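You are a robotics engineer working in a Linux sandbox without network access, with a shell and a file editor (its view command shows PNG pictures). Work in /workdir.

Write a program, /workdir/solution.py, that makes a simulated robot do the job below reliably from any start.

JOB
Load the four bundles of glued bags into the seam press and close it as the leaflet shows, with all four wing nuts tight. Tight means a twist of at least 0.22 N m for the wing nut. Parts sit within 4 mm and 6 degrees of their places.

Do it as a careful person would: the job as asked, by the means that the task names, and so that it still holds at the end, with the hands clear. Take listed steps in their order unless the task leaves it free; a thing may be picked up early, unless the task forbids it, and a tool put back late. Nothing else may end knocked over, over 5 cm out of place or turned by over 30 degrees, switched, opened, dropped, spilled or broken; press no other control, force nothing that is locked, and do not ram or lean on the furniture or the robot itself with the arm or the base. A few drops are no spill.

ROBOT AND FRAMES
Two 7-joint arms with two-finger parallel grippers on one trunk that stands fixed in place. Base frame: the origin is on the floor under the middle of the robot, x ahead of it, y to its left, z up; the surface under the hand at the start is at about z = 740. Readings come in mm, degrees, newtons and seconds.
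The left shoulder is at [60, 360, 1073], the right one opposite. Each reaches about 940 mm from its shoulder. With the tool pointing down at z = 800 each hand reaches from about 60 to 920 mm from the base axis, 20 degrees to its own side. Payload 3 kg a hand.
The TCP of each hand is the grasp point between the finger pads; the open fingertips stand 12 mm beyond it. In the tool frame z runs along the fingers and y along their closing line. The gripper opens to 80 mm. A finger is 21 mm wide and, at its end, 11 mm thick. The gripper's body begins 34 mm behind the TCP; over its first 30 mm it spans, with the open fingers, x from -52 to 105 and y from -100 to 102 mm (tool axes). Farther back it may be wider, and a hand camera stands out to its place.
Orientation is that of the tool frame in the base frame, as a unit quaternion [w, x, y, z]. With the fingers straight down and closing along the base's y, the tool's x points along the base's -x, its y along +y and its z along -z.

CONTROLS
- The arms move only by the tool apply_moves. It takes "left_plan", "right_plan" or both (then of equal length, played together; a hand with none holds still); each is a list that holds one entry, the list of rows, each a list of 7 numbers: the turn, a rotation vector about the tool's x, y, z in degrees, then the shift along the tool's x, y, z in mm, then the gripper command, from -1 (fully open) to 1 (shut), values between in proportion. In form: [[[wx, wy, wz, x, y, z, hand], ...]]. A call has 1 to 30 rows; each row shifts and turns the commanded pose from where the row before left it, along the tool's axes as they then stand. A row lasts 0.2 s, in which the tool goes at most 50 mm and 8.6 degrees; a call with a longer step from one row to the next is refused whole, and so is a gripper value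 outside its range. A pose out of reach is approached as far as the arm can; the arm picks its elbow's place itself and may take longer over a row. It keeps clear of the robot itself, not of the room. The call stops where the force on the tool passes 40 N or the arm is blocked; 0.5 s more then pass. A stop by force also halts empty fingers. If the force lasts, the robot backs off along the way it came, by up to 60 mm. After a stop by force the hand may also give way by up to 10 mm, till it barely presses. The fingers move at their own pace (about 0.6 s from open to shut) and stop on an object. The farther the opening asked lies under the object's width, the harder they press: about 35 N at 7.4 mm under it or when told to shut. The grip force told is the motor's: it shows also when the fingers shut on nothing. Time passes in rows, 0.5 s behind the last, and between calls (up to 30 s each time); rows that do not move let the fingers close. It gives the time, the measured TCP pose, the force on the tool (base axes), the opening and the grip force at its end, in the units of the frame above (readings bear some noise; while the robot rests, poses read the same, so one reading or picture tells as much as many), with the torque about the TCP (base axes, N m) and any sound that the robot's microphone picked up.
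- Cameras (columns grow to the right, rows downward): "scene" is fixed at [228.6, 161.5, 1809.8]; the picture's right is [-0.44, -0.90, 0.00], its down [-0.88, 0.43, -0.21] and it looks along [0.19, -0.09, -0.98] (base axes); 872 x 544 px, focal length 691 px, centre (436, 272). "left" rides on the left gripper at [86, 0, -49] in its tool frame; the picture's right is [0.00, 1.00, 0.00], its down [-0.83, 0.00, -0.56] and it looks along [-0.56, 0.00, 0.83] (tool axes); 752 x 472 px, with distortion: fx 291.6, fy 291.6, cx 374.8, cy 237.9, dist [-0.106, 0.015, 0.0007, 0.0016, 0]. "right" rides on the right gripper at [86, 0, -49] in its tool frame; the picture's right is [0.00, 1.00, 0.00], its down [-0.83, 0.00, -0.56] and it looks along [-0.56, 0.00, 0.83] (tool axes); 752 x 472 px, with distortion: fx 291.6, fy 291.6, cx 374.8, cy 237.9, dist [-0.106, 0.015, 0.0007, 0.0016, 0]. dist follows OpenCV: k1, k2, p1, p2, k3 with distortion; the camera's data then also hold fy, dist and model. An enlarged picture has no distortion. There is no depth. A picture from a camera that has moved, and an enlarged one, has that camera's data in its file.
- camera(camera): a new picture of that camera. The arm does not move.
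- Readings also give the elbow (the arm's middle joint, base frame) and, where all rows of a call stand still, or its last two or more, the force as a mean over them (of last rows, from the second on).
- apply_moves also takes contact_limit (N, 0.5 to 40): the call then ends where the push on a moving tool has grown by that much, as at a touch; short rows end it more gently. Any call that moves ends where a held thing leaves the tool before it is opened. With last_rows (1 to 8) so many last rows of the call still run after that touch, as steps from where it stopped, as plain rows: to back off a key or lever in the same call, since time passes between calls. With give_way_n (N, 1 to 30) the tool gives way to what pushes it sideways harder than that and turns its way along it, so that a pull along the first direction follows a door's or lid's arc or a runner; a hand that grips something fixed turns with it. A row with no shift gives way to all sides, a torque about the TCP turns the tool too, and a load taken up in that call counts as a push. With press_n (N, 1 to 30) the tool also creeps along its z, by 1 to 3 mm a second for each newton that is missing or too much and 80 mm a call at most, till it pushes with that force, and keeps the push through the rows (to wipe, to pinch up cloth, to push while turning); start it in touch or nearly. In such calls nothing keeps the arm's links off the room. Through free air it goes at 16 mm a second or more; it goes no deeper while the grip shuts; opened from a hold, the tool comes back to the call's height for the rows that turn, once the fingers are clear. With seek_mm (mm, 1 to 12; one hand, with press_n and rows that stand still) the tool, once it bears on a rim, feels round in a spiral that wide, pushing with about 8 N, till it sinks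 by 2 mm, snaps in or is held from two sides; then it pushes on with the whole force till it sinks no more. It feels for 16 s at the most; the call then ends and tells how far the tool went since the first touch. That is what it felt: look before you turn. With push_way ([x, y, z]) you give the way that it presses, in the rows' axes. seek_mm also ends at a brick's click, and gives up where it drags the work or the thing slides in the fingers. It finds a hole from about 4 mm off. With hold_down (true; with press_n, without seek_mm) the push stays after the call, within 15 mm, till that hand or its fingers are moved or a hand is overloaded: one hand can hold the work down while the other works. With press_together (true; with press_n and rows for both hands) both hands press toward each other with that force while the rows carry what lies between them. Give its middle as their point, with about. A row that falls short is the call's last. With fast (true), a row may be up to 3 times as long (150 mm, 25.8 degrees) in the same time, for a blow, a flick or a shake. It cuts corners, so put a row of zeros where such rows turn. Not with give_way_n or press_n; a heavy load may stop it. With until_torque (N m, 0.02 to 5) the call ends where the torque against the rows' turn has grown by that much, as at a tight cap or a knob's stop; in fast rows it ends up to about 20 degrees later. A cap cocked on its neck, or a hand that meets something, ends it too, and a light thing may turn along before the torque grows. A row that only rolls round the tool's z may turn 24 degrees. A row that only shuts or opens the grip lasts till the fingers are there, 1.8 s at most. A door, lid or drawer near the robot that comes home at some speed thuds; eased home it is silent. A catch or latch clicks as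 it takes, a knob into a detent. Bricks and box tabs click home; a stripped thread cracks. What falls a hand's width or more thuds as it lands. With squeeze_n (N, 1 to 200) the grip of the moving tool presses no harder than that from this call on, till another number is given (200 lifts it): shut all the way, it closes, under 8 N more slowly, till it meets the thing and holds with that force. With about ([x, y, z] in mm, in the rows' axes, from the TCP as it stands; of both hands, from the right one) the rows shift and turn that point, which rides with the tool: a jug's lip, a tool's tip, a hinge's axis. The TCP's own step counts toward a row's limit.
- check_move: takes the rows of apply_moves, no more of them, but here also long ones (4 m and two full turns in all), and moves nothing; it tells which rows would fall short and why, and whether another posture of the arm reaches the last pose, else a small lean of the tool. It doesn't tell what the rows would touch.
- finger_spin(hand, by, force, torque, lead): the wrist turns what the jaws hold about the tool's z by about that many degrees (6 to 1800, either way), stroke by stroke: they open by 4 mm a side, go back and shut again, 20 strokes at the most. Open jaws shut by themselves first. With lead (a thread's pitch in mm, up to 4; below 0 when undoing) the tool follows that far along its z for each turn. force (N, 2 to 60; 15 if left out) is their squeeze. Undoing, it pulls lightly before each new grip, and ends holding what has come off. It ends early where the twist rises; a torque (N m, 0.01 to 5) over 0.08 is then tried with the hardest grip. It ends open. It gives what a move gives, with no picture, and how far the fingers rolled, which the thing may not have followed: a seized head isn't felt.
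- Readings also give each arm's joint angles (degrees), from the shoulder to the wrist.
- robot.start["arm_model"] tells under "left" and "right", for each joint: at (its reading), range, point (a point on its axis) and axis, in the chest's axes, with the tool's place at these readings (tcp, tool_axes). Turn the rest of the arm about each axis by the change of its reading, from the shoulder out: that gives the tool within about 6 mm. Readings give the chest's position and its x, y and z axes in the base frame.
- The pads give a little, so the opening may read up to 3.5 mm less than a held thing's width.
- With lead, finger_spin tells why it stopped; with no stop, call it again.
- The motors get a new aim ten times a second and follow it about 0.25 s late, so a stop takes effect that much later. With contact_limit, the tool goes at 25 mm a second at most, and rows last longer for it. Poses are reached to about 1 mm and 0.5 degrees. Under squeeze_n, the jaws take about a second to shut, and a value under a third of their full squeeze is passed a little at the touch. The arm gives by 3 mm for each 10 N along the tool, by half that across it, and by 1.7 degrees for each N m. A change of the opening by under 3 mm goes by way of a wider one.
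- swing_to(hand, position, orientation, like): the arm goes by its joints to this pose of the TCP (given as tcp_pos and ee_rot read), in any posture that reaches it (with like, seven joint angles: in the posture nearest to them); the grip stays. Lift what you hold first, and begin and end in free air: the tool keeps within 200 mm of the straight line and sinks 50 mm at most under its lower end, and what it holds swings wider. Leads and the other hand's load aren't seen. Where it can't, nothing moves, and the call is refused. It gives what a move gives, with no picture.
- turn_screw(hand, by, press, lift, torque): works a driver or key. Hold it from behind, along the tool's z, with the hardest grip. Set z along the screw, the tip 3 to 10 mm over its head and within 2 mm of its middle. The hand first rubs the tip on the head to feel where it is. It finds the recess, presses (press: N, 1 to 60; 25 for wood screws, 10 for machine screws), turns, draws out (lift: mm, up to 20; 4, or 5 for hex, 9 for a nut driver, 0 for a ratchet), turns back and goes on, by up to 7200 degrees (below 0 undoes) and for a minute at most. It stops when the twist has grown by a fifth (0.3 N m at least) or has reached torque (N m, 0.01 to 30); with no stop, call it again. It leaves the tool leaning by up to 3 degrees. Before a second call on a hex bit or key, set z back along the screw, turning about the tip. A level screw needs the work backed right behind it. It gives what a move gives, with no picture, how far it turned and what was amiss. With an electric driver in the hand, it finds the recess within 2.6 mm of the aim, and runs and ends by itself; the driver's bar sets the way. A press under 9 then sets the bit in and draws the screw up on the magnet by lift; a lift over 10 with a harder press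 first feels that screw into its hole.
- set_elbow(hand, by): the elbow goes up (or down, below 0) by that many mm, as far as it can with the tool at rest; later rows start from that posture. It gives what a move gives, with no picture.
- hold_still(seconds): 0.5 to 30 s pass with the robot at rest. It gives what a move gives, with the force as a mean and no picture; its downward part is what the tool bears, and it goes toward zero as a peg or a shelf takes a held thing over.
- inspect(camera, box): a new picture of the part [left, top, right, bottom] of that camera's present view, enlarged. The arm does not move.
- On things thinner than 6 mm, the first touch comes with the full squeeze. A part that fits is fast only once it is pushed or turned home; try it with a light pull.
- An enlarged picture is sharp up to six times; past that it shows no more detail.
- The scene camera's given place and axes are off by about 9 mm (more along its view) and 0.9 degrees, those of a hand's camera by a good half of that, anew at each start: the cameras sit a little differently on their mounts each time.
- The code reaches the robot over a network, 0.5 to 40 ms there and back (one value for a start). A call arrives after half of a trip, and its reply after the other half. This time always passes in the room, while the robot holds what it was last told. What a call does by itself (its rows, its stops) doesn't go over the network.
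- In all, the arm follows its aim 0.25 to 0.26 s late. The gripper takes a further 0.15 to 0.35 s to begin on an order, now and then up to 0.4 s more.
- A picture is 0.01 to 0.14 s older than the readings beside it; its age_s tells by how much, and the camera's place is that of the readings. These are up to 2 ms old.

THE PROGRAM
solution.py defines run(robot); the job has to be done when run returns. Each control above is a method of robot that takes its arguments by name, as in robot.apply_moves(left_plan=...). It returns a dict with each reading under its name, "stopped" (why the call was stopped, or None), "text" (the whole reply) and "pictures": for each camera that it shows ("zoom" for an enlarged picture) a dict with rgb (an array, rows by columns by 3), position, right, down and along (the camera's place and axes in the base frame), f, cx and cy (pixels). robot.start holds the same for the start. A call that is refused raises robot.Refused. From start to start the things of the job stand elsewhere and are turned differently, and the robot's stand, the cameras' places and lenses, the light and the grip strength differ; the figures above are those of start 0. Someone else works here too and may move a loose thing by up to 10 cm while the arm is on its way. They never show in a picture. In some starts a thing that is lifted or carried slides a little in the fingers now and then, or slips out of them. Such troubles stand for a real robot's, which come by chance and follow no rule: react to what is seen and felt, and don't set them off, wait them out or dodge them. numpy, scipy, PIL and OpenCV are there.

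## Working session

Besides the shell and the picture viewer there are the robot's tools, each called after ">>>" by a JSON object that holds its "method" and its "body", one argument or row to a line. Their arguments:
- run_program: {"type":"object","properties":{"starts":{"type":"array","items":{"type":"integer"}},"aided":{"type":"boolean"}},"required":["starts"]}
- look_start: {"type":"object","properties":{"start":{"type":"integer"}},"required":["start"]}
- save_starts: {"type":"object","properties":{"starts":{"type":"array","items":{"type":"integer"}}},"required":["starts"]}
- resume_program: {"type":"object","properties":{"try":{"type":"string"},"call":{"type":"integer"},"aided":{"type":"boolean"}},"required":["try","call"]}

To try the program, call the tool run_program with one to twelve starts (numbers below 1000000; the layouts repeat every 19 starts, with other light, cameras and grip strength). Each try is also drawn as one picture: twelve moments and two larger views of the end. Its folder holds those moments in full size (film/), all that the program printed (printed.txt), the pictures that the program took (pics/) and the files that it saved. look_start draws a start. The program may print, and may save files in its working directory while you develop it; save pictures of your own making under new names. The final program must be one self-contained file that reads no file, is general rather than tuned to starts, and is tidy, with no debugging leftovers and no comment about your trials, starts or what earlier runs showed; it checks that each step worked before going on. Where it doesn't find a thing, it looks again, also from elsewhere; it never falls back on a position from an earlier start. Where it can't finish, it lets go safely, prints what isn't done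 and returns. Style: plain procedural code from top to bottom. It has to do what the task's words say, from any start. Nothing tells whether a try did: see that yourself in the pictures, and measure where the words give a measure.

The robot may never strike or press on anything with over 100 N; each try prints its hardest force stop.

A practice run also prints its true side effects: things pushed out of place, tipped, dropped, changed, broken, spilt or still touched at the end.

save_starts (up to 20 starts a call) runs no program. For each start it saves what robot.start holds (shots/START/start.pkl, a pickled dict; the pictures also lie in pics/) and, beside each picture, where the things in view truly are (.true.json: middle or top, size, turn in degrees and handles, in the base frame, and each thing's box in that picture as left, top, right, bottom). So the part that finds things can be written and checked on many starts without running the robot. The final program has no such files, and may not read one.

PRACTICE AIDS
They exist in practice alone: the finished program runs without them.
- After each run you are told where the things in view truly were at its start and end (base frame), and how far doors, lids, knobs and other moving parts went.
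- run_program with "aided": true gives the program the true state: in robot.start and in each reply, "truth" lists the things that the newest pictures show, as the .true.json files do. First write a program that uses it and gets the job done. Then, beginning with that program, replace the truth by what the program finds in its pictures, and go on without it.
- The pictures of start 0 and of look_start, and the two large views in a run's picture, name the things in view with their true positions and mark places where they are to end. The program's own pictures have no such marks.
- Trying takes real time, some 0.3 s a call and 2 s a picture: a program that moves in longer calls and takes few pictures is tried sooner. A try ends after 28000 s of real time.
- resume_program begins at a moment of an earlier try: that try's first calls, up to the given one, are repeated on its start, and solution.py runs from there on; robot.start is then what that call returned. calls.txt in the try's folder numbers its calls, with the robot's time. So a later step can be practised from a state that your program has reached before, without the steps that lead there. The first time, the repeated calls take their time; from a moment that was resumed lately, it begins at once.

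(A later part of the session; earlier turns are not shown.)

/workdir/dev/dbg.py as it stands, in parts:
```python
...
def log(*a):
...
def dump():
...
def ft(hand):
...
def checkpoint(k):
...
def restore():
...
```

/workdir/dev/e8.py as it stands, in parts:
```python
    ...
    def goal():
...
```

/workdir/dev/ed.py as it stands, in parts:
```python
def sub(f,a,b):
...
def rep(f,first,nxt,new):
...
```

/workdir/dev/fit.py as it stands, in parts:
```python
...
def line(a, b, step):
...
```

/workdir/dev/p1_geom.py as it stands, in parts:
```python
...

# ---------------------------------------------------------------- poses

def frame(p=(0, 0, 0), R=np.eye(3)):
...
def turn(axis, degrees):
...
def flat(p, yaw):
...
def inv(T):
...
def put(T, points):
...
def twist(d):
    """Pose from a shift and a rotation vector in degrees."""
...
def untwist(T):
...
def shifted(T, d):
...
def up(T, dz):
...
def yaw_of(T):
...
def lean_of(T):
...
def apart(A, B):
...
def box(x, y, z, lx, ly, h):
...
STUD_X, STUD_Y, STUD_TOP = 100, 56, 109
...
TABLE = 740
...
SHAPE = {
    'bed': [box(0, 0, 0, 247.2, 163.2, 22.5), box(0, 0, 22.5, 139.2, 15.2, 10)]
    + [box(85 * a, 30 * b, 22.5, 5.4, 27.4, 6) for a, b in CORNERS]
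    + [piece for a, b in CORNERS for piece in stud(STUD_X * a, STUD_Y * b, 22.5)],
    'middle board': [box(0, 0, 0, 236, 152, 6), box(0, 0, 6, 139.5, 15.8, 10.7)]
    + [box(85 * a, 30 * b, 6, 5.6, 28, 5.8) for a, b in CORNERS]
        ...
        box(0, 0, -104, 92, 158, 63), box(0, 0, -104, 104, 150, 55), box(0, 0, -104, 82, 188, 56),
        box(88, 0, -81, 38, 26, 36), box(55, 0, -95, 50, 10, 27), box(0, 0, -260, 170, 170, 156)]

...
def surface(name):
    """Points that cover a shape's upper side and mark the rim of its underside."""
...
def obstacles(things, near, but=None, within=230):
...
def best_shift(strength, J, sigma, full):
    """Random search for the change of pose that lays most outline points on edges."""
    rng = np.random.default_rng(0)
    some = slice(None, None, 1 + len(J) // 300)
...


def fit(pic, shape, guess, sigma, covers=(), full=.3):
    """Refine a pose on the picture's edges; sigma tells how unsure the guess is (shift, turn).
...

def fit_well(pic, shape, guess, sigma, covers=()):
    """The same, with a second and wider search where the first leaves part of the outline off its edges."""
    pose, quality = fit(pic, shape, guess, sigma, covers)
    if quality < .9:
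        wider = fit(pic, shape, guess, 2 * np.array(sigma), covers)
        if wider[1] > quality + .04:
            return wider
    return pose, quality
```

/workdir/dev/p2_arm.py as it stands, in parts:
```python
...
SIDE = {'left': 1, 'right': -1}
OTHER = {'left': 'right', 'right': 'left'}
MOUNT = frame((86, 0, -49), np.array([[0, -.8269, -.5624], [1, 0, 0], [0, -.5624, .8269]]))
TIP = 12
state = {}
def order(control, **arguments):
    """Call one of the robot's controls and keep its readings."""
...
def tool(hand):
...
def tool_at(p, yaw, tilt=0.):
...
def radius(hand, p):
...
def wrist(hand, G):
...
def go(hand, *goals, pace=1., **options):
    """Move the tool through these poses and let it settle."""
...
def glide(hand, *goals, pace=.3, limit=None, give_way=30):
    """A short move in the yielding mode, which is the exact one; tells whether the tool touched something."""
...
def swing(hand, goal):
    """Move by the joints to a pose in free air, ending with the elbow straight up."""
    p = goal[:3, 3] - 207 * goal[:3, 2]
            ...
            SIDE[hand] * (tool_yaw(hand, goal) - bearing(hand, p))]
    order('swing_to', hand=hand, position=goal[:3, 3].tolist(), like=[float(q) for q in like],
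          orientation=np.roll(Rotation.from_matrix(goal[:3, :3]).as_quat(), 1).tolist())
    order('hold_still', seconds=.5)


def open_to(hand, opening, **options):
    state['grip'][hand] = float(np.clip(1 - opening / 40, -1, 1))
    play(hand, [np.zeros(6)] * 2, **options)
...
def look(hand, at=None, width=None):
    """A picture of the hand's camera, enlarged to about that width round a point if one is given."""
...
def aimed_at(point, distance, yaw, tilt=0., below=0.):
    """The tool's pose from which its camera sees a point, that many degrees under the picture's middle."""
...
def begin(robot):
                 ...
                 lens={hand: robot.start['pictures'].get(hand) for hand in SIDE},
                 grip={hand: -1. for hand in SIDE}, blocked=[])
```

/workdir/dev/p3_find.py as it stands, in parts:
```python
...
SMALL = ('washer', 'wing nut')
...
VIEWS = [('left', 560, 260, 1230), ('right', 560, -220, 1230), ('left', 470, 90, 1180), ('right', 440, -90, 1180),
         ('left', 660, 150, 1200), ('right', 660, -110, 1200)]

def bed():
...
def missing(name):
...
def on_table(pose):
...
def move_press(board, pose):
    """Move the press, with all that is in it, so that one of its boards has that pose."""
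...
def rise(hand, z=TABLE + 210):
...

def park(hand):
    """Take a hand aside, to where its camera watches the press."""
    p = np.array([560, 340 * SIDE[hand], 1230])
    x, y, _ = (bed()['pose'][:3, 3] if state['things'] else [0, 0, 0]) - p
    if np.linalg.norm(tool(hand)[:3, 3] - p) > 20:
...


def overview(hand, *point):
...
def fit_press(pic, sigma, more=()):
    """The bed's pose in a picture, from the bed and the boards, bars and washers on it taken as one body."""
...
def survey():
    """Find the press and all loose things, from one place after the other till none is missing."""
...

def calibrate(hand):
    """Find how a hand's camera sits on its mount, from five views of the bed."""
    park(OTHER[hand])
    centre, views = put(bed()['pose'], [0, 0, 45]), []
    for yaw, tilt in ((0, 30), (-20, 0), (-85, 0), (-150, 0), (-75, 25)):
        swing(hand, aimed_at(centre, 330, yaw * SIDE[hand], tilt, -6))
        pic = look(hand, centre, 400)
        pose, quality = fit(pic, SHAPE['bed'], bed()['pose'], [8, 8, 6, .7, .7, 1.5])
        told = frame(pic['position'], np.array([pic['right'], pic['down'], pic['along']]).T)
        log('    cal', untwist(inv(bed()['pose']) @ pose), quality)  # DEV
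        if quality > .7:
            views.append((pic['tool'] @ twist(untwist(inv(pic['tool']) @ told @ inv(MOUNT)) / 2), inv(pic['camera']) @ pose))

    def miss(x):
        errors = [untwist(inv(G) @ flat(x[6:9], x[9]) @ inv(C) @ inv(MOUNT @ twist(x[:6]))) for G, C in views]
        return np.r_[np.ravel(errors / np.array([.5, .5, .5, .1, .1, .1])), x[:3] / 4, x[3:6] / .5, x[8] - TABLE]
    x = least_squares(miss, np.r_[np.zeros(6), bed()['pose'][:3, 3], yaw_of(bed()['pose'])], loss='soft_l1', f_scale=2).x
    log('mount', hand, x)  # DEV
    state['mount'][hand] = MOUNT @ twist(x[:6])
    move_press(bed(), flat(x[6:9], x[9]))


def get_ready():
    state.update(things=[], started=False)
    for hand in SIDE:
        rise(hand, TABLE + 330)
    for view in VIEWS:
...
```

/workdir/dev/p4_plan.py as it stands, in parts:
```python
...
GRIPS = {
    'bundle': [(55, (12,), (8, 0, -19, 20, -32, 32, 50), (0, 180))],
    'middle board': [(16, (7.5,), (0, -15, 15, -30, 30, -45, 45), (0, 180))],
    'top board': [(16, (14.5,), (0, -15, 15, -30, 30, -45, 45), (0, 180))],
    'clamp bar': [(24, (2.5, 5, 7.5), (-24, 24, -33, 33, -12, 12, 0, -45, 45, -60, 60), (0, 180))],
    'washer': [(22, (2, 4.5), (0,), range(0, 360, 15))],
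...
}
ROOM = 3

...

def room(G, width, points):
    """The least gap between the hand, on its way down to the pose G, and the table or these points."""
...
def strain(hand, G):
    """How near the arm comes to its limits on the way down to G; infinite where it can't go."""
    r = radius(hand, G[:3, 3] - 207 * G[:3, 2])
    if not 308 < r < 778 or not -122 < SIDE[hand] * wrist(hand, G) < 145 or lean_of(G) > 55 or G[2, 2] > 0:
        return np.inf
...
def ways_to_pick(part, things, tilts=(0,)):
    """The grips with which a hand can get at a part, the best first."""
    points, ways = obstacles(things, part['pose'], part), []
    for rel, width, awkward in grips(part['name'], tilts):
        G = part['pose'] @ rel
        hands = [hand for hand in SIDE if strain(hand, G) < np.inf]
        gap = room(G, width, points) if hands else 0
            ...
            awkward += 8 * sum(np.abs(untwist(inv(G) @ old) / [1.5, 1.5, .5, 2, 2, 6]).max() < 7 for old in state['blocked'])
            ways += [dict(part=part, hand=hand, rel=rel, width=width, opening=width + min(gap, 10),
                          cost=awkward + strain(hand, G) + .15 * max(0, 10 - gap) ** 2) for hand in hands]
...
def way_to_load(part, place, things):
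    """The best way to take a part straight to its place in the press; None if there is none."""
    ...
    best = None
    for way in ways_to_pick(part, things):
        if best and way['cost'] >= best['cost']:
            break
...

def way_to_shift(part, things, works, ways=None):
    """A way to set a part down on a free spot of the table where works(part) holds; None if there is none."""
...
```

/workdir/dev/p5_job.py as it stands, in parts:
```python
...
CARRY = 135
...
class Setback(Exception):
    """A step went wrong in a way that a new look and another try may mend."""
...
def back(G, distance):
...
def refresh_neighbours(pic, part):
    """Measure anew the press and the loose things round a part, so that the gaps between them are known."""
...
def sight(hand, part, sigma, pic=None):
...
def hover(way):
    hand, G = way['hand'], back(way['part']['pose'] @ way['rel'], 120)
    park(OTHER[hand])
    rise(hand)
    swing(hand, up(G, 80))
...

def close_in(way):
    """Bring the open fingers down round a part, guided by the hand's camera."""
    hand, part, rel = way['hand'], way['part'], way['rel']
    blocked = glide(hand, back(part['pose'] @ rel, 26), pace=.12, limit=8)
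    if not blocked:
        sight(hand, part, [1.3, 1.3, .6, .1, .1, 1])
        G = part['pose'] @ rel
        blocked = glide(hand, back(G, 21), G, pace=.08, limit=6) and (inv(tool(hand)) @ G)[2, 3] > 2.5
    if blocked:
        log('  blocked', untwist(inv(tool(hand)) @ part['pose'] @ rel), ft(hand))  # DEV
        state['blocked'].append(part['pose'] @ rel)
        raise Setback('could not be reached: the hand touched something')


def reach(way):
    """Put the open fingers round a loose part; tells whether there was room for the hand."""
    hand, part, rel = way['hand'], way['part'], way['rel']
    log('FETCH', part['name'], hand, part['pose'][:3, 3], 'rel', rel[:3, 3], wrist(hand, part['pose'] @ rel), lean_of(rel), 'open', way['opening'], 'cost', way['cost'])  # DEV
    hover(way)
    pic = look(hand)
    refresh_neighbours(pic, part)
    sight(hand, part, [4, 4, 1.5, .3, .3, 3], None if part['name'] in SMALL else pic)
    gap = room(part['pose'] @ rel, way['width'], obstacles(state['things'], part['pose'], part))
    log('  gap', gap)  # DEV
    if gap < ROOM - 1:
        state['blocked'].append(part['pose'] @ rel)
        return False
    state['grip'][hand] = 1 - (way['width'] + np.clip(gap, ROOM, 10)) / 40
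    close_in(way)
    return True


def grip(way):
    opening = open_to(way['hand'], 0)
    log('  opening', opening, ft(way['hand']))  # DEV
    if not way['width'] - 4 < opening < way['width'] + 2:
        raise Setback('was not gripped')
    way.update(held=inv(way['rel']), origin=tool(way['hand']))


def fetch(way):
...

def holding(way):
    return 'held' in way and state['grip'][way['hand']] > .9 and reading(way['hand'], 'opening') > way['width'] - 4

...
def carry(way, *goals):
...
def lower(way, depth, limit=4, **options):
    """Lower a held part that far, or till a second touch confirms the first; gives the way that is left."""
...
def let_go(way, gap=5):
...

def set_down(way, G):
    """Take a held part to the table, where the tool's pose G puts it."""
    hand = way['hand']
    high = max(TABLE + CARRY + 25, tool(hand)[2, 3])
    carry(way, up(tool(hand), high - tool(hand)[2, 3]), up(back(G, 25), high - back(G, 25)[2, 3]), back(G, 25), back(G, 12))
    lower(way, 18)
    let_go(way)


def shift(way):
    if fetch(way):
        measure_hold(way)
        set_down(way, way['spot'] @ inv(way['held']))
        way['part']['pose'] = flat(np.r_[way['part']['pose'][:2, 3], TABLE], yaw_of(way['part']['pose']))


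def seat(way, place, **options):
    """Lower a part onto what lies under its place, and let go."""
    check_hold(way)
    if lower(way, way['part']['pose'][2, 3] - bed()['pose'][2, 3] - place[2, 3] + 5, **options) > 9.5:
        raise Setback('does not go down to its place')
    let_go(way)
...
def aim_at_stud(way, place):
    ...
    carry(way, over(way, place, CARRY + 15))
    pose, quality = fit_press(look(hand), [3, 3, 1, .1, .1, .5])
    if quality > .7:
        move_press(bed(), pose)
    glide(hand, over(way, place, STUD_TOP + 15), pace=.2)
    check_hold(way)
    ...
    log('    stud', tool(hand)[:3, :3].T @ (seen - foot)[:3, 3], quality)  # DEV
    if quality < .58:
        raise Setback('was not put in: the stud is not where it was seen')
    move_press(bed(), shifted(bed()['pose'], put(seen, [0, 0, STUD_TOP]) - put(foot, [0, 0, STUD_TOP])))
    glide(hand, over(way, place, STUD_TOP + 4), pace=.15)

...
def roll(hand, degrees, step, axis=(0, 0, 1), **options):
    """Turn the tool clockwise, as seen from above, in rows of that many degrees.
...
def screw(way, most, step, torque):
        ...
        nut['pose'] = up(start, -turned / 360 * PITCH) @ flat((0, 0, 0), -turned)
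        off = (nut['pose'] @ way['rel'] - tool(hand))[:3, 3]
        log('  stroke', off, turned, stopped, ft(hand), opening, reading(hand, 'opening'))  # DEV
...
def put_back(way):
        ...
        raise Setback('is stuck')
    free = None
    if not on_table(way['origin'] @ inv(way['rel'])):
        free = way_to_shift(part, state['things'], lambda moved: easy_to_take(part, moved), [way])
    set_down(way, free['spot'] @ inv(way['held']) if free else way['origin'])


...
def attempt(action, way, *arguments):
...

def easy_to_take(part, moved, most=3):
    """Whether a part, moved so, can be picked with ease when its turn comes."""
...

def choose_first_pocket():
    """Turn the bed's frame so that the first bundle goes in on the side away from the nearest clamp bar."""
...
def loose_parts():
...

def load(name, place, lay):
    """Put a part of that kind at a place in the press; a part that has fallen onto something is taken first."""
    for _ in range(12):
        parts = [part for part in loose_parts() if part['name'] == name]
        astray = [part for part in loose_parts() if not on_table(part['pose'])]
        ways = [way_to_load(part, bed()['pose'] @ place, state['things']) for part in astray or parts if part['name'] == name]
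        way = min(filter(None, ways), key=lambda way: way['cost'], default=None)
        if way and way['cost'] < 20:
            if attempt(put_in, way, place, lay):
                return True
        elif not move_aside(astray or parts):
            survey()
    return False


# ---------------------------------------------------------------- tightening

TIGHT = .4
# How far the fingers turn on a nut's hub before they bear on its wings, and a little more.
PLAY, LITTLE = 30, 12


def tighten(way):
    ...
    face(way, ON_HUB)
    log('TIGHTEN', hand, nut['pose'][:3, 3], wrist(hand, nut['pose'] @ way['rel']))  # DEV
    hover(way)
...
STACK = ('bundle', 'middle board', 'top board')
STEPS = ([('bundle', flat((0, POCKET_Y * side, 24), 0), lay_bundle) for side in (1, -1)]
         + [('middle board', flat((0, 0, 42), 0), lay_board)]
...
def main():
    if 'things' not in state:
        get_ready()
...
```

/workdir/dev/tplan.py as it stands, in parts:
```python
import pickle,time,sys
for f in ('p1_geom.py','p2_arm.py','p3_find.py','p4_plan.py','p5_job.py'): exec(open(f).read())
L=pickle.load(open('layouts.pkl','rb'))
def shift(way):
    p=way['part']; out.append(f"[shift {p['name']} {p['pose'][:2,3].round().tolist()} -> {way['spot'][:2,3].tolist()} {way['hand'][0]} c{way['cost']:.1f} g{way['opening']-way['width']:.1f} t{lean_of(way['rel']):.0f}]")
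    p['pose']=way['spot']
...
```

```bash
cd /workdir/dev; export OMP_NUM_THREADS=1; python - <<'E'
from ed import *
f='p1_geom.py'
s=open(f).read()
i=s.index('\n\n\ndef fit_well')
s=s[:i].rstrip('\n')+'''


def fit_well(pic, shape, guess, sigma, covers=()):
    """The same, searching wider and for fainter edges while part of the outline is left off its edges."""
    best = guess, -1
    for wider, full in ((1, .3), (2, .3), (1.5, .06)):
        if best[1] < .9:
            found = fit(pic, shape, guess, wider * np.array(sigma), covers, full)
            best = found if found[1] > best[1] + .04 else best
    return best
'''
open(f,'w').write(s)
sub(f,'"""Random search for the change of pose that lays most outline points on edges."""','"""Random search for the change of pose that lays most outline points on edges; those of full strength count alike."""')
sub(f,"box(88, 0, -81, 38, 26, 36)","box(88, 0, -81, 34, 26, 33)")

f='p2_arm.py'
sub(f,'''    order('swing_to', hand=hand, position=goal[:3, 3].tolist(), like=[float(q) for q in like],
          orientation=np.roll(Rotation.from_matrix(goal[:3, :3]).as_quat(), 1).tolist())
''','''    try:
        order('swing_to', hand=hand, position=goal[:3, 3].tolist(), like=[float(q) for q in like],
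              orientation=np.roll(Rotation.from_matrix(goal[:3, :3]).as_quat(), 1).tolist())
    except state['robot'].Refused:
        log('    ! swing refused', hand, tool(hand)[:3, 3], goal[:3, 3])  # DEV
        go(hand, goal, pace=.7)
''')
sub(f,'"""Move by the joints to a pose in free air, ending with the elbow straight up."""','"""Move by the joints to a pose in free air, ending with the elbow straight up; failing that, in a straight line."""')

f='p3_find.py'
sub(f,"('left', 660, 150, 1200), ('right', 660, -110, 1200)]","('left', 640, 150, 1170), ('right', 640, -130, 1170)]")
sub(f,'''def park(hand):
    """Take a hand aside, to where its camera watches the press."""
    p = np.array([560, 340 * SIDE[hand], 1230])
''','''def park(hand, work=(0, 0)):
    """Take a hand aside, clear of where the other one is to work, to where its camera watches the press."""
    p = np.array([690 if work[0] < 480 and work[1] * SIDE[hand] > 130 else 560, 340 * SIDE[hand], 1230])
''')
rep(f,'def calibrate(hand):','def get_ready','''def calibrate(hand):
    """Find how a hand's camera sits on its mount, from five views of the bed; tells whether they agree."""
    park(OTHER[hand])
    centre, views = put(bed()['pose'], [0, 0, 45]), []
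    for yaw, tilt in ((0, 30), (-20, 0), (-85, 0), (-150, 0), (-75, 25)):
        swing(hand, aimed_at(centre, 330, yaw * SIDE[hand], tilt, -6))
        pic = look(hand, centre, 400)
        pose, quality = fit(pic, SHAPE['bed'], bed()['pose'], [8, 8, 6, .7, .7, 1.5])
        told = frame(pic['position'], np.array([pic['right'], pic['down'], pic['along']]).T)
        log('    cal', untwist(inv(bed()['pose']) @ pose), quality)  # DEV
        if quality > .7:
            views.append((pic['tool'] @ twist(untwist(inv(pic['tool']) @ told @ inv(MOUNT)) / 2), inv(pic['camera']) @ pose))
    if len(views) < 4:
        return False

    def miss(x):
        errors = [untwist(inv(G) @ flat(x[6:9], x[9]) @ inv(C) @ inv(MOUNT @ twist(x[:6]))) for G, C in views]
        return np.r_[np.ravel(errors / np.array([.5, .5, .5, .1, .1, .1])), x[:3] / 4, x[3:6] / .5, x[8] - TABLE]
    x = least_squares(miss, np.r_[np.zeros(6), bed()['pose'][:3, 3], yaw_of(bed()['pose'])], loss='soft_l1', f_scale=2).x
    log('mount', hand, x, np.sqrt(np.mean(miss(x) ** 2)))  # DEV
    state['mount'][hand] = MOUNT @ twist(x[:6])
    move_press(bed(), flat(x[6:9], x[9]))
    return np.mean(miss(x) ** 2) < 16


''')
s=open(f).read()
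i=s.index('def get_ready')
s=s[:i]+'''def find_bed():
    """Look for the empty press bed from one place after the other; tells whether it was found."""
    state['things'] = []
    for view in 2 * VIEWS:
        if missing('bed'):
            spot(overview(*view), 'bed', [])
    return not missing('bed')


def get_ready():
    """Measure both cameras on the press bed, and find all the parts; tells whether that worked."""
    for hand in SIDE:
        rise(hand, TABLE + 330)
    if not any(find_bed() and all(map(calibrate, SIDE)) for _ in range(3)):
        return False
    survey()
    state['started'] = True
    state['table'] = cv2.convexHull(obstacles(state['things'], np.eye(4), None, np.inf)[:, :2].astype(np.float32))
    return True
'''
open(f,'w').write(s)
sub('p2_arm.py',"blocked=[])","things=[], blocked=[], started=False)")

f='p4_plan.py'
s=open(f).read()
i=s.index('ROOM = 3')
s=s[:i]+'''# A toppled part is pinched across its width, that far up its own axis.
TOPPLED_GRIPS = {'washer': [(22, (4,), (0,), (90, 270))], 'wing nut': [(42, (1,), (0,), (90, 270))]}
PINCH = {'washer': 4.5, 'wing nut': 15.5}
# The leans from which a part drops onto its foot when it is let go.
RIGHTS_ITSELF = {'washer': (0, 15, 30, 45), 'wing nut': (0, 14, 28)}
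TILTS = (0, -12, 12, -24, 24, 36, 45)
ROOM = 3


def toppled(part):
    return part['name'] in SMALL and part['pose'][2, 2] < .5


def footing(part):
    """The frame in which a part's grips are given: its own or, if it is toppled, a level one on the ground under it."""
    T = part['pose']
    if not toppled(part):
        return T
    x, y, _ = put(T, [0, 0, PINCH[part['name']]])
    return flat((x, y, put(T, surface(part['name']))[:, 2].min()), np.degrees(np.arctan2(T[1, 0], T[0, 0])))


def grip_pose(way):
    return footing(way['part']) @ way['rel']


def grips(part, tilts):
    """All ways to hold a part: the tool's pose in the part's footing, the width, and how awkward it is."""
    for kind, (width, tips, shifts, turns) in enumerate((TOPPLED_GRIPS if toppled(part) else GRIPS)[part['name']]):
        for tip, shift, spin, tilt in product(tips, shifts, turns, tilts):
            height = tip + 10.5 * np.sin(np.radians(abs(tilt))) + TIP * np.cos(np.radians(tilt))
            yield (flat((0, 0, 0), spin) @ tool_at((-shift, 0, height), 0, tilt), width,
                   1.5 * kind + .7 * (tip - tips[0]) + .3 * shifts.index(shift) + .12 * abs(tilt))


'''+s[s.index('def room('):]
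open(f,'w').write(s)
sub(f,"def room(G, width, points):","def room(G, width, points=np.empty((0, 3))):")
sub(f,"    if not 308 < r < 778 or","    if not 308 + 1.1 * max(0, radius(hand, G[:3, 3]) - r) < r < 778 or")
sub(f,'''    for rel, width, awkward in grips(part['name'], tilts):
        G = part['pose'] @ rel
''','''    for rel, width, awkward in grips(part, tilts):
        G = footing(part) @ rel
''')
sub(f,"hand=hand, rel=rel, width=width, opening","hand=hand, rel=rel, held=inv(G) @ part['pose'], width=width, opening")
sub(f,"    for way in ways_to_pick(part, things):\n        if best","    for way in [] if toppled(part) else ways_to_pick(part, things):\n        if best")
s=open(f).read()
i=s.index('def way_to_shift')
s=s[:i]+'''def laid(part, lean):
    """The pose of a part on the table, over the origin: flat or, if it is toppled, turned back to that lean."""
    if not toppled(part):
        return frame((0, 0, TABLE))
    T = inv(footing(part)) @ part['pose']
    T = frame(R=turn('x', lean - np.degrees(np.arctan2(-T[1, 2], T[2, 2])))) @ T
    return up(T, TABLE - put(T, surface(part['name']))[:, 2].min())


def way_to_shift(part, things, works=lambda moved, others: True, lean=0, ways=None):
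    """A way to set a part down on a free spot of the table where it works for what comes next; None if there is none."""
    rest, others = laid(part, lean), [thing for thing in things if thing is not part]
    ways = [way for way in ways or ways_to_pick(part, things, TILTS) if room(rest @ inv(way['held']), way['width']) >= 6
            and lean_of(rest @ inv(way['held'])) < 50 and (rest @ inv(way['held']))[2, 2] < 0]
    ways = [way for way in ways if way['cost'] < ways[0]['cost'] + 5][:40]
    crowd, body = cKDTree(obstacles(others, rest, None, np.inf)[:, :2]), surface(part['name'])[::3]
    spots = [(apart(frame((x, y, 0)), part['pose']) + .4 * abs(spin), x, y, spin)
             for x in range(240, 800, 20) for y in range(-500, 500, 20) if cv2.pointPolygonTest(state['table'], (x, y), True) > 45
             for spin in (range(-135, 181, 45) if toppled(part) else (0, -45, 45, 90))]
    for _, x, y, spin in sorted(spots) if ways else []:
        spot = flat((x, y, 0), yaw_of(footing(part)) + spin) @ rest
        if crowd.query(put(spot, body)[:, :2], distance_upper_bound=28)[0].min() == np.inf:
            points = obstacles(others, spot)
            goals = ((way, spot @ inv(way['held'])) for way in ways)
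            way = next((dict(way, goal=G) for way, G in goals if strain(way['hand'], G) < 3 and room(G, way['width'] + 6, points) >= 6), None)
            if way and works(dict(part, pose=spot), others):
                return way


def way_to_stand_up(part, things):
    """A way to put a toppled part back on its foot in one go; None if there is none."""
    return next(filter(None, (way_to_shift(part, things, lean=lean) for lean in RIGHTS_ITSELF[part['name']])), None)
'''
open(f,'w').write(s)

f='p5_job.py'
sub(f,'''    hand, G = way['hand'], back(way['part']['pose'] @ way['rel'], 120)
    park(OTHER[hand])
''','''    hand, G = way['hand'], back(grip_pose(way), 120)
    park(OTHER[hand], G[:2, 3])
''')
rep(f,'def close_in(way):','def holding','''def close_in(way):
    """Bring the open fingers down round a part, guided by the hand's camera."""
    hand, part = way['hand'], way['part']
    blocked = glide(hand, back(grip_pose(way), 26), pace=.12, limit=8)
    if not blocked:
        sight(hand, part, [1.3, 1.3, .6, .1, .1, 1])
        G = grip_pose(way)
        blocked = glide(hand, back(G, 21), G, pace=.08, limit=6) and (inv(tool(hand)) @ G)[2, 3] > 2.5
    if blocked:
        log('  blocked', untwist(inv(tool(hand)) @ grip_pose(way)), ft(hand))  # DEV
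        state['blocked'].append(grip_pose(way))
        raise Setback('could not be reached: the hand touched something')
    if toppled(part) and part['name'] == 'wing nut':
        glide(hand, up(tool(hand), -3), pace=.02, limit=2)
        log('  ground', tool(hand)[2, 3] - grip_pose(way)[2, 3], ft(hand))  # DEV


def reach(way):
    """Put the open fingers round a loose part; tells whether there was room for the hand."""
    hand, part = way['hand'], way['part']
    log('FETCH', part['name'], hand, part['pose'][:3, 3], 'rel', way['rel'][:3, 3], wrist(hand, grip_pose(way)), lean_of(way['rel']), 'open', way['opening'], 'cost', way['cost'])  # DEV
    hover(way)
    pic = look(hand)
    refresh_neighbours(pic, part)
    sight(hand, part, [4, 4, 4, 2, 2, 2] if toppled(part) else [4, 4, 1.5, .3, .3, 3], None if part['name'] in SMALL else pic)
    gap = room(grip_pose(way), way['width'], obstacles(state['things'], part['pose'], part))
    log('  gap', gap)  # DEV
    if gap < ROOM - 1:
        state['blocked'].append(grip_pose(way))
        return False
    state['grip'][hand] = 1 - (way['width'] + np.clip(gap, ROOM, 10)) / 40
    close_in(way)
    return True


def grip(way):
    opening = open_to(way['hand'], 0)
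    log('  opening', opening, ft(way['hand']))  # DEV
    if not way['width'] - 4 < opening < way['width'] + 2:
        raise Setback('was not gripped')
    way.update(held=inv(grip_pose(way)) @ way['part']['pose'], origin=tool(way['hand']), ground=footing(way['part']))


def fetch(way):
    """Grip a part and lift it; tells whether there was room for the hand."""
    hand, part = way['hand'], way['part']
    if not reach(way):
        return False
    grip(way)
    out = back(tool(hand), 25)
    carry(way, out, up(out, max(TABLE + CARRY - part['pose'][2, 3] - 22, 40)))
    return True


''')
sub(f,"return 'held' in way and","return 'origin' in way and")
sub(f,"        sight(hand, part, [1.3, 1.3, .6, .1, .1, 1])\n","        sight(hand, part, [1, 1, 1, 1, 1, 1] if toppled(part) else [1.3, 1.3, .6, .1, .1, 1])\n")
rep(f,'def set_down(way, G):','def seat(','''def set_down(way, G):
    """Take a held part to the table, where the tool's pose G puts it."""
    hand, near = way['hand'], back(up(G, 8), 8)
    high = max(TABLE + CARRY + 25, tool(hand)[2, 3])
    carry(way, up(tool(hand), high - tool(hand)[2, 3]), up(back(G, 25), high - back(G, 25)[2, 3]), up(back(G, 25), 4), near)
    lower(way, 22)
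    let_go(way)


def shift(way):
    """Take a part to another spot on the table, and look how a toppled one has come to lie."""
    part, was_toppled = way['part'], toppled(way['part'])
    log('SHIFT to', way['goal'][:3, 3], lean_of(way['goal']), 'part lean', np.degrees(np.arccos((way['goal'] @ way['held'])[2, 2])))  # DEV
    if fetch(way):
        set_down(way, way['goal'])
        part['pose'] = flat(np.r_[part['pose'][:2, 3], TABLE], yaw_of(part['pose']))
        if was_toppled:
            survey()


''')
sub(f,'''    pose, quality = fit_press(look(hand), [3, 3, 1, .1, .1, .5])
    if quality > .7:
        move_press(bed(), pose)
''','''    pose, press_quality = fit_press(look(hand), [3, 3, 1, .1, .1, .5])
    if press_quality > .7:
        move_press(bed(), pose)
''')
sub(f,'''    if quality < .58:
        raise Setback('was not put in: the stud is not where it was seen')
    move_press(bed(), shifted(bed()['pose'], put(seen, [0, 0, STUD_TOP]) - put(foot, [0, 0, STUD_TOP])))
''','''    if quality > .58:
        move_press(bed(), shifted(bed()['pose'], put(seen, [0, 0, STUD_TOP]) - put(foot, [0, 0, STUD_TOP])))
    elif press_quality < .7:
        raise Setback('was not put in: the stud is not where it was seen')
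''')
sub(f,'''    free = None
    if not on_table(way['origin'] @ inv(way['rel'])):
        free = way_to_shift(part, state['things'], lambda moved: easy_to_take(part, moved), [way])
    set_down(way, free['spot'] @ inv(way['held']) if free else way['origin'])
''','''    free = None if on_table(way['ground']) else way_to_shift(part, state['things'], easy_to_take, 90, [way])
    set_down(way, free['goal'] if free else way['origin'])
''')
rep(f,'def easy_to_take','def choose_first_pocket','''def easy_to_take(part, things, most=3):
    """Whether a part can be picked with ease from among these things when its turn comes."""
    if part['name'] not in STACK:
        things = [thing for thing in things if thing['name'] not in STACK]
        things += [dict(name=name, pose=bed()['pose'] @ place) for name, place, _ in STEPS if name in STACK]
    return any(way['cost'] < most for way in ways_to_pick(part, things))


def move_aside(parts, works=easy_to_take):
    """Take the first of these parts that a hand can get at to a better spot; tells whether there was one."""
    things = state['things']
    for part in parts:
        if toppled(part):
            way = way_to_stand_up(part, things) or way_to_shift(part, things, way_to_stand_up, 90)
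        else:
            way = way_to_shift(part, things, works)
        if way:
            attempt(shift, way)
            return True
    return False


def clear_round_press():
    """Move aside the small parts that the hands could not get at once the press stands loaded."""
    for _ in range(12):
        if not move_aside(part for part in loose_parts() if part['name'] not in STACK and not easy_to_take(part, state['things'], 6)):
            break


''')
rep(f,'def load(name','# -------','''def load(name, place, lay):
    """Put a part of that kind at a place in the press; parts that have fallen over or onto something are seen to first."""
    def best_way(parts, things, most=20):
        ways = [way_to_load(part, bed()['pose'] @ place, things) for part in parts if part['name'] == name]
        return min((way for way in ways if way and way['cost'] < most), key=lambda way: way['cost'], default=None)

    for tries in range(14):
        astray = [part for part in loose_parts() if not on_table(part['pose'])] if tries < 8 else []
        way = best_way(astray, state['things'])
        if not way and move_aside(astray):
            continue
        way = way or best_way(loose_parts(), state['things'])
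        if way:
            if attempt(put_in, way, place, lay):
                return True
        elif not move_aside([part for part in loose_parts() if part['name'] == name], lambda moved, others: best_way([moved], others, 8)):
            survey()
    return False


''')
sub(f,'''        get_ready()
''','''        if not get_ready():
            return print('Not done: the press was not found')
''')
sub(f,"    if 'things' not in state:","    if not state['things']:")
sub(f,"    log('TIGHTEN', hand, nut['pose'][:3, 3], wrist(hand, nut['pose'] @ way['rel']))  # DEV","    log('TIGHTEN', hand, nut['pose'][:3, 3], wrist(hand, grip_pose(way)))  # DEV")
s=open(f).read().replace("nut['pose'] @ way['rel']","grip_pose(way)"); open(f,'w').write(s)
s=open('tplan.py').read().replace("way['spot']","(way['goal']@way['held'])"); open('tplan.py','w').write(s.replace("[:2,3].tolist()} {way['hand']","[:2,3].round().tolist()} {way['hand']"))
E
python build.py; time python tplan.py
```

```text
0 7.1 [washer [289, -89] -> [540, -40] l c0 g10 t0] [wing nut [269, 88] -> [480, 260] l c1.8 g10 t0] [clamp bar [513, 90] -> [560, -160] l c9.8 g3.5 t0]
1 3.9 [clamp bar [521, 96] -> [320, -40] r c4.8 g5.2 t12]
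2 7.3 [clamp bar [452, 39] -> [500, -100] l c3.2 g6.6 t12] [washer [216, 158] -> [520, 160] r c3.6 g7 t12] [washer [317, -127] -> [480, -40] l c4.2 g7 t24] [washer [377, -116] -> [520, -160] l c3.6 g6.2 t12]
3 6.6 [clamp bar [562, -18] -> [580, -20] l c0 g10 t0] [washer [266, -42] -> [380, -220] r c2.9 g5.7 t0] [clamp bar [500, 36] -> [420, -320] r c10.7 g3.5 t0]
4 6.5 [clamp bar [522, 85] -> [520, 160] r c4.2 g9.5 t12] [clamp bar [568, -10] -> [580, -20] l c0 g10 t0] [washer [267, -28] -> [320, -220] l c3 g9.6 t24] [wing nut [503, -77] -> [540, -120] l c3.1 g10 t24] [wing nut [540, -120] -> [540, -120] r c5.1 g10 t24] wing nut:l7
5 6.2 [washer [217, 17] -> [320, -180] l c1.6 g9.1 t12] [clamp bar [495, 62] -> [600, -180] l c1.5 g10 t0]
6 5.3 [clamp bar [514, -31] -> [420, -220] r c1.7 g7.3 t0] [clamp bar [563, -58] -> [560, -40] r c4.1 g10 t12]
7 4.6 [clamp bar [514, -67] -> [640, 60] l c0 g10 t0] [washer [263, -91] -> [320, 140] r c4.8 g7.2 t24]
8 5.6 [clamp bar [513, -10] -> [580, 0] l c9.8 g3.5 t0] [clamp bar [278, -67] -> [620, -180] r c9.8 g3.5 t0] [washer [276, 98] -> [540, 120] r c3.6 g7.9 t24]
9 3.5 [clamp bar [515, -57] -> [660, -120] r c0.6 g10 t0]
10 5.8 [clamp bar [523, 0] -> [680, -40] l c0.2 g9 t0] [clamp bar [569, -36] -> [680, -120] r c0.3 g10 t0] [washer [271, 118] -> [540, 120] l c1.3 g10 t0] washer:l6
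11 4.1 [clamp bar [551, 127] -> [660, -80] r c0 g10 t0] [washer [538, 276] -> [580, 220] l c0.5 g9 t0]
12 9.6 [clamp bar [622, 134] -> [640, 140] l c0.4 g8.4 t0] [washer [335, 95] -> [540, 220] r c3 g10 t24] [clamp bar [567, 94] -> [380, -200] l c2.7 g9.4 t0]
13 5.0 [clamp bar [477, 15] -> [620, -60] r c8.3 g5.7 t24] [washer [326, 127] -> [320, 140] l c0 g10 t0]
14 6.1 [clamp bar [514, 17] -> [640, -120] r c1.7 g8.1 t0] [washer [270, 107] -> [500, 240] r c3.8 g7.5 t24] [washer [453, -129] -> [460, -140] r c0 g10 t0] washer:r6
15 4.7 [clamp bar [520, -50] -> [520, -80] l c2 g10 t12] [washer [328, -122] -> [560, -200] r c0 g10 t0] [washer [416, -124] -> [580, -120] r c0 g10 t0]
16 4.8 [clamp bar [493, 75] -> [640, -80] l c9.8 g3.5 t0] [washer [429, -152] -> [420, -180] r c0.5 g8.1 t0] [washer [506, -88] -> [520, -80] l c0.1 g10 t0]
17 6.2 [clamp bar [464, -42] -> [520, -100] r c0.2 g9 t0] [washer [433, 115] -> [440, 120] r c0.1 g10 t0] [clamp bar [411, -25] -> [440, -160] l c11 g3.5 t0]
18 8.5 [washer [526, -145] -> [440, -200] r c1.8 g8.9 t12] [wing nut [371, 138] -> [620, -100] l c1.4 g10 t12] [clamp bar [517, -6] -> [420, -320] r c0 g10 t0]
real	1m52.408s
user	1m45.201s
sys	0m0.532s
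```

```bash
cd /workdir/dev; export OMP_NUM_THREADS=1; cat > x11.py <<'E'

def tell(tag, part):
    T = part['pose']
    print('>>', tag, part['name'], 'lost' if part['lost'] else '', T[:3, 3].round(), 'lean', round(np.degrees(np.arccos(T[2, 2]))), 'roll', round(np.degrees(np.arcsin(T[2, 0]))), 'call', state['calls'], flush=True)

def run(robot):
    global MAX_SETBACKS
    MAX_SETBACKS = 30
    begin(robot)
    restore()
    try:
        if not state['things']:
            get_ready()
            checkpoint(0)
        rng = np.random.default_rng(int(bed()['pose'][0, 3]) + 1)
        for n, name in enumerate(('wing nut', 'washer', 'wing nut', 'wing nut', 'washer', 'wing nut')):
            ways = [w for p in loose_parts() if p['name'] == name and on_table(p['pose']) for w in ways_to_pick(p, state['things'])[:1] if w['cost'] < 3]
            if not ways or state['calls'] > 700: continue
            way = max(ways, key=lambda w: apart(w['part']['pose'], bed()['pose']) * (w['part']['pose'][0, 3] < 650)); hand = way['hand']; part = way['part']
            if not attempt(fetch, way): continue
            G = tool(hand) @ frame(R=turn('y', -48 if name == 'wing nut' else -50) @ turn('x', rng.choice([0, 12, -12])))
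            if name == 'washer':
                G = tool(hand) @ frame(R=turn('y', -70))
            for dz in range(25, 120, 5):
                G[2, 3] = TABLE + dz
                if room(G, 60, obstacles(state['things'], G, part)) > 5: break
            go(hand, G, pace=.6)
            open_to(hand, 70); order('hold_still', seconds=2)
            go(hand, back(tool(hand), 60))
            part['lost'] = True
            survey()
            tell(f'dropped {dz}', part)
            checkpoint(n + 1)
            for k in range(4):
                if not part['lost'] and not on_table(part['pose']):
                    t = time.process_time()
                    ok = move_aside([part])
                    tell(f'moved {ok} {time.process_time() - t:.0f}', part)
                    if not ok: break
    finally:
        dump()
E
python build.py x11.py
```

```text
(no output)
```

>>> {"method": "run_program", "body": {
  "starts": [9,11]
}}

```text
start 9: the program ran to its end; ended at 721 s after 571 calls; force stops 0; side effects: none; picture: runs/037_start9/film.png
truly, at the start (base frame, mm): press bed middle [383.0, 12.0, 794.0], turned 83.0 degrees; glued sleeve bundle middle [307.0, -375.0, 749.0], turned -69.0 degrees; glued sleeve bundle middle [410.0, -285.0, 749.0], turned -90.0 degrees; thin middle board middle [360.0, 327.0, 748.0], turned -97.0 degrees; glued sleeve bundle middle [521.0, -317.0, 749.0], turned -92.0 degrees; glued sleeve bundle middle [635.0, -343.0, 749.0], turned 105.0 degrees; green top board middle [638.0, 348.0, 756.0], turned 175.0 degrees; clamp bar middle [515.0, -57.0, 746.0], turned 0.0 degrees; clamp bar middle [581.0, -6.0, 746.0], turned 10.0 degrees; thick washer middle [610.0, -215.0, 744.0], turned -39.0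 degrees; thick washer middle [501.0, 206.0, 744.0], turned 166.0 degrees; thick washer middle [309.0, -243.0, 744.0], turned 145.0 degrees; thick washer middle [487.0, -198.0, 744.0], turned 130.0 degrees; wing nut middle [600.0, 136.0, 751.0], turned 145.0 degrees; wing nut middle [654.0, 7.0, 751.0], turned -17.0 degrees; wing nut middle [575.0, -169.0, 751.0], turned -165.0 degrees
truly, at the end (base frame, mm): press bed middle [383.0, 11.0, 794.0], turned 83.0 degrees; glued sleeve bundle middle [307.0, -375.0, 749.0], turned -69.0 degrees; glued sleeve bundle middle [410.0, -285.0, 749.0], turned -90.0 degrees; thin middle board middle [360.0, 327.0, 748.0], turned -97.0 degrees; glued sleeve bundle middle [521.0, -317.0, 749.0], turned -92.0 degrees; glued sleeve bundle middle [635.0, -343.0, 749.0], turned 105.0 degrees; green top board middle [638.0, 348.0, 756.0], turned 175.0 degrees; clamp bar middle [515.0, -57.0, 746.0], turned 0.0 degrees; clamp bar middle [581.0, -6.0, 746.0], turned 10.0 degrees; thick washer middle [626.0, -249.0, 744.0], turned -42.0 degrees; thick washer middle [501.0, 206.0, 744.0], turned 166.0 degrees; thick washer middle [308.0, -227.0, 744.0], turned 153.0 degrees; thick washer middle [487.0, -198.0, 744.0], turned 130.0 degrees; wing nut middle [615.0, 112.0, 748.0], turned 160.0 degrees; wing nut middle [654.0, 7.0, 751.0], turned -17.0 degrees; wing nut middle [572.0, -190.0, 747.0], turned 168.0 degrees
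wing nut [0.96] [600.04 102.76 748.24] 89.93
[531 669s]   survey right {} 4
>> moved True 10 wing nut  [600. 103. 748.] lean 90 roll -18 call 531
[531 669s] SHIFT to [610.48 110.73 761.28] 38.07 part lean 28.0
[531 669s] FETCH wing nut right [600.04 102.76 748.24] rel [ 0.    0.   16.23] 1.9 24.0 open 46.83 cost 6.9
[537 681s]     press right [-0.19  2.48  0.59 -0.    0.01  0.11] 0.89
[537 681s]     fit right clamp bar [ 0.67  0.98 -0.01  0.    0.    0.1 ] 0.97
[538 681s]     fit right wing nut [-0.99 -0.89  0.86  1.04  0.94 -0.13] 0.9
[538 681s]   gap 3.98
[540 686s]     fit right wing nut [-1.57  0.26 -0.81 -0.81 -0.47  0.5 ] 0.92
[542 691s]     * apply_moves ['stopped in row 5 (right hand): touch']
[542 691s]   ground -1.11 [-0.4  -0.4   0.6  -0.03  0.04  0.03]
[543 693s]   opening 0.0 [-0.6   0.5  -0.8  -0.01  0.    0.02]
The wing nut was not gripped; looking again.
[552 706s]     press left [-0.12  3.16  0.75  0.1  -0.03 -0.14] 0.88
[555 706s]     spot wing nut [0.9] [ 573.88 -180.61  750.9 ] 62.22
[556 706s]     spot wing nut [0.0] [597.32 102.8  748.48] 89.57
[557 706s]     spot bundle [1.0] [ 634.54 -342.63  738.54] 0.05
[558 706s]     spot wing nut [0.65, 0.3] [ 646.59 -128.82  761.28] 0.54
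[558 706s]     spot wing nut [0.76, 0.57, 0.35, 0.34, 0.4, 0.38] [ 646.37 -128.49  760.5 ] 3.12
[559 706s]     spot wing nut [0.45, 0.47] [609.9  120.58 740.01] 0.24
[559 706s]     spot wing nut [0.49, 0.87, 0.46, 0.31, 0.41, 0.36] [618.39 123.81 748.43] 89.32
[560 706s]     spot wing nut [0.37, 0.42] [610.11 120.66 739.95] 0.25
[560 706s]     spot wing nut [0.47, 0.93, 0.39, 0.46, 0.39, 0.52] [618.25 123.75 748.47] 89.45
[561 706s]     spot wing nut [0.3, 0.18] [195.55 378.89 740.75] 0.59
[561 706s]     spot wing nut [0.27, 0.42, 0.31, 0.35, 0.42, 0.44] [189.64 384.18 752.86] 60.07
[562 706s]     spot wing nut [0.43, 0.47] [609.67 120.37 740.03] 0.17
[562 706s]     spot wing nut [0.5, 0.89, 0.37, 0.5, 0.34, 0.31] [618.4  123.81 748.41] 89.29
[563 706s]     spot wing nut [0.43, 0.45] [609.19 119.69 740.03] 0.26
[563 706s]     spot wing nut [0.48, 0.87, 0.38, 0.32, 0.48, 0.53] [618.38 123.76 748.48] 89.3
[563 706s]   survey left {'wing nut': 1} 5
[569 720s]     spot wing nut [0.07] [599.8  104.73 750.98] 89.69
[570 720s]     spot wing nut [0.2] [ 646.87 -130.78  760.31] 4.54
[571 720s]     spot wing nut [0.95] [617.97 122.26 747.53] 89.57
[571 720s]   survey right {} 5
>> moved True 11 wing nut  [618. 122. 748.] lean 90 roll -19 call 571
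real 745 MB 239 cpu 132

start 11: the program ran to its end; ended at 682 s after 746 calls; force stops 0; side effects: none; picture: runs/037_start11/film.png
truly, at the start (base frame, mm): press bed middle [421.0, 129.0, 794.0], turned -90.0 degrees; glued sleeve bundle middle [355.0, -132.0, 749.0], turned -98.0 degrees; glued sleeve bundle middle [462.0, -266.0, 749.0], turned 88.0 degrees; thin middle board middle [412.0, 434.0, 748.0], turned -92.0 degrees; glued sleeve bundle middle [548.0, -128.0, 749.0], turned -87.0 degrees; glued sleeve bundle middle [636.0, -232.0, 749.0], turned 92.0 degrees; green top board middle [596.0, 434.0, 756.0], turned -89.0 degrees; clamp bar middle [551.0, 127.0, 746.0], turned -6.0 degrees; clamp bar middle [622.0, 103.0, 746.0], turned -15.0 degrees; thick washer middle [599.0, 271.0, 744.0], turned 42.0 degrees; thick washer middle [538.0, 276.0, 744.0], turned 129.0 degrees; thick washer middle [712.0, -27.0, 744.0], turned -101.0 degrees; thick washer middle [473.0, -98.0, 744.0], turned -170.0 degrees; wing nut middle [707.0, 244.0, 751.0], turned -160.0 degrees; wing nut middle [653.0, 250.0, 751.0], turned 86.0 degrees; wing nut middle [698.0, 86.0, 751.0], turned 46.0 degrees
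truly, at the end (base frame, mm): press bed middle [421.0, 129.0, 794.0], turned -90.0 degrees; glued sleeve bundle middle [355.0, -132.0, 749.0], turned -98.0 degrees; glued sleeve bundle middle [462.0, -266.0, 749.0], turned 88.0 degrees; thin middle board middle [412.0, 434.0, 748.0], turned -92.0 degrees; glued sleeve bundle middle [548.0, -128.0, 749.0], turned -87.0 degrees; glued sleeve bundle middle [636.0, -232.0, 749.0], turned 92.0 degrees; green top board middle [596.0, 434.0, 756.0], turned -89.0 degrees; clamp bar middle [551.0, 127.0, 746.0], turned -6.0 degrees; clamp bar middle [622.0, 103.0, 746.0], turned -15.0 degrees; thick washer middle [599.0, 271.0, 744.0], turned 42.0 degrees; thick washer middle [538.0, 276.0, 744.0], turned 129.0 degrees; thick washer middle [712.0, -27.0, 744.0], turned -101.0 degrees; thick washer middle [544.0, -131.0, 762.0], turned -120.0 degrees; wing nut middle [707.0, 244.0, 751.0], turned -160.0 degrees; wing nut middle [652.0, 249.0, 751.0], turned 86.0 degrees; wing nut middle [698.0, 86.0, 751.0], turned 46.0 degrees
bundle [0.99] [ 546.15 -127.49  740.38] 0.16
[711 661s]     spot wing nut [0.04] [648.54 235.78 748.49] 89.7
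[712 661s]     spot washer [0.71] [ 407.41 -457.14  752.57] 89.57
[713 661s]     spot bundle [1.0] [ 353.31 -131.87  739.49] 0.1
[714 661s]     spot wing nut [0.9, 0.32] [652.36 248.65 740.  ] 0.52
[714 661s]   survey left {} 0
[720 667s]     spot middle board [0.88] [413.21 434.49 737.62] 0.04
[721 667s]     spot clamp bar [0.88] [551.69 126.62 737.23] 0.1
[722 667s]     spot clamp bar [0.94] [622.02 101.98 738.59] 0.37
[723 667s]     spot bundle [0.99] [ 547.04 -129.03  740.79] 0.17
[724 667s]     spot wing nut [0.89] [653.2  247.03 739.24] 0.13
[725 667s]     spot wing nut [0.83] [707.53 242.75 738.79] 0.12
[726 667s]     spot washer [0.95] [599.77 270.93 737.73] 0.54
[727 667s]     spot washer [0.63] [ 407.74 -457.07  752.5 ] 89.35
[728 667s]     spot washer [0.95] [539.08 275.95 737.55] 0.4
[729 667s]     spot washer [0.98] [713.22 -27.16 736.64] 0.41
[730 667s]     spot bundle [1.0] [ 634.65 -232.9   740.68] 0.31
[731 667s]     spot washer [0.36, 0.23] [ 371.2  -466.04  739.75] 0.1
[731 667s]     spot washer [0.37, 0.46, 0.49, 0.49, 0.33, 0.55] [ 371.33 -469.66  750.94] 86.49
[732 667s]     spot washer [0.3, 0.36] [ 371.25 -456.43  740.36] 0.2
[732 667s]     spot washer [0.35, 0.43, 0.35, 0.69, 0.48, 0.39] [ 355.13 -437.29  750.97] 89.98
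[733 667s]     spot washer [0.35, 0.3] [ 416.33 -466.1   739.8 ] 0.14
[733 667s]     spot washer [0.35, 0.61, 0.78, 0.83, 0.3, 0.59] [ 396.72 -461.82  751.12] 80.27
[734 667s]     spot washer [0.23, 0.17] [ 370.59 -499.01  740.02] 0.07
[734 667s]     spot washer [0.3, 0.44, 0.47, 0.68, 0.42, 0.51] [ 355.5  -524.08  750.84] 77.78
[735 667s]     spot washer [0.95, 0.39] [ 543.34 -131.76  758.44] 0.17
[736 667s]     spot washer [0.3, 0.33] [ 436.83 -455.78  739.86] 0.17
[736 667s]     spot washer [0.38, 0.77, 0.76, 0.61, 0.57, 0.42] [ 451.   -455.39  750.91] 83.98
[737 667s]     spot washer [0.31, 0.35] [ 437.11 -473.41  740.11] 0.11
[737 667s]     spot washer [0.35, 0.94, 0.5, 0.69, 0.45, 0.7] [ 451.04 -461.48  750.92] 83.91
[738 667s]     spot washer [0.27, 0.31] [ 500.37 -457.07  740.14] 0.12
[738 667s]     spot washer [0.27, 0.79, 0.85, 0.73, 0.84, 0.75] [ 472.52 -468.86  751.05] 89.25
[738 667s]   survey right {'washer': 1} 5
[746 681s]     spot bundle [1.0] [ 634.67 -232.14  740.42] 0.22
[746 681s]   survey left {} 5
>> moved True 10 wing nut  [655. 247. 740.] lean 0 roll 0 call 746
real 897 MB 238 cpu 171
```

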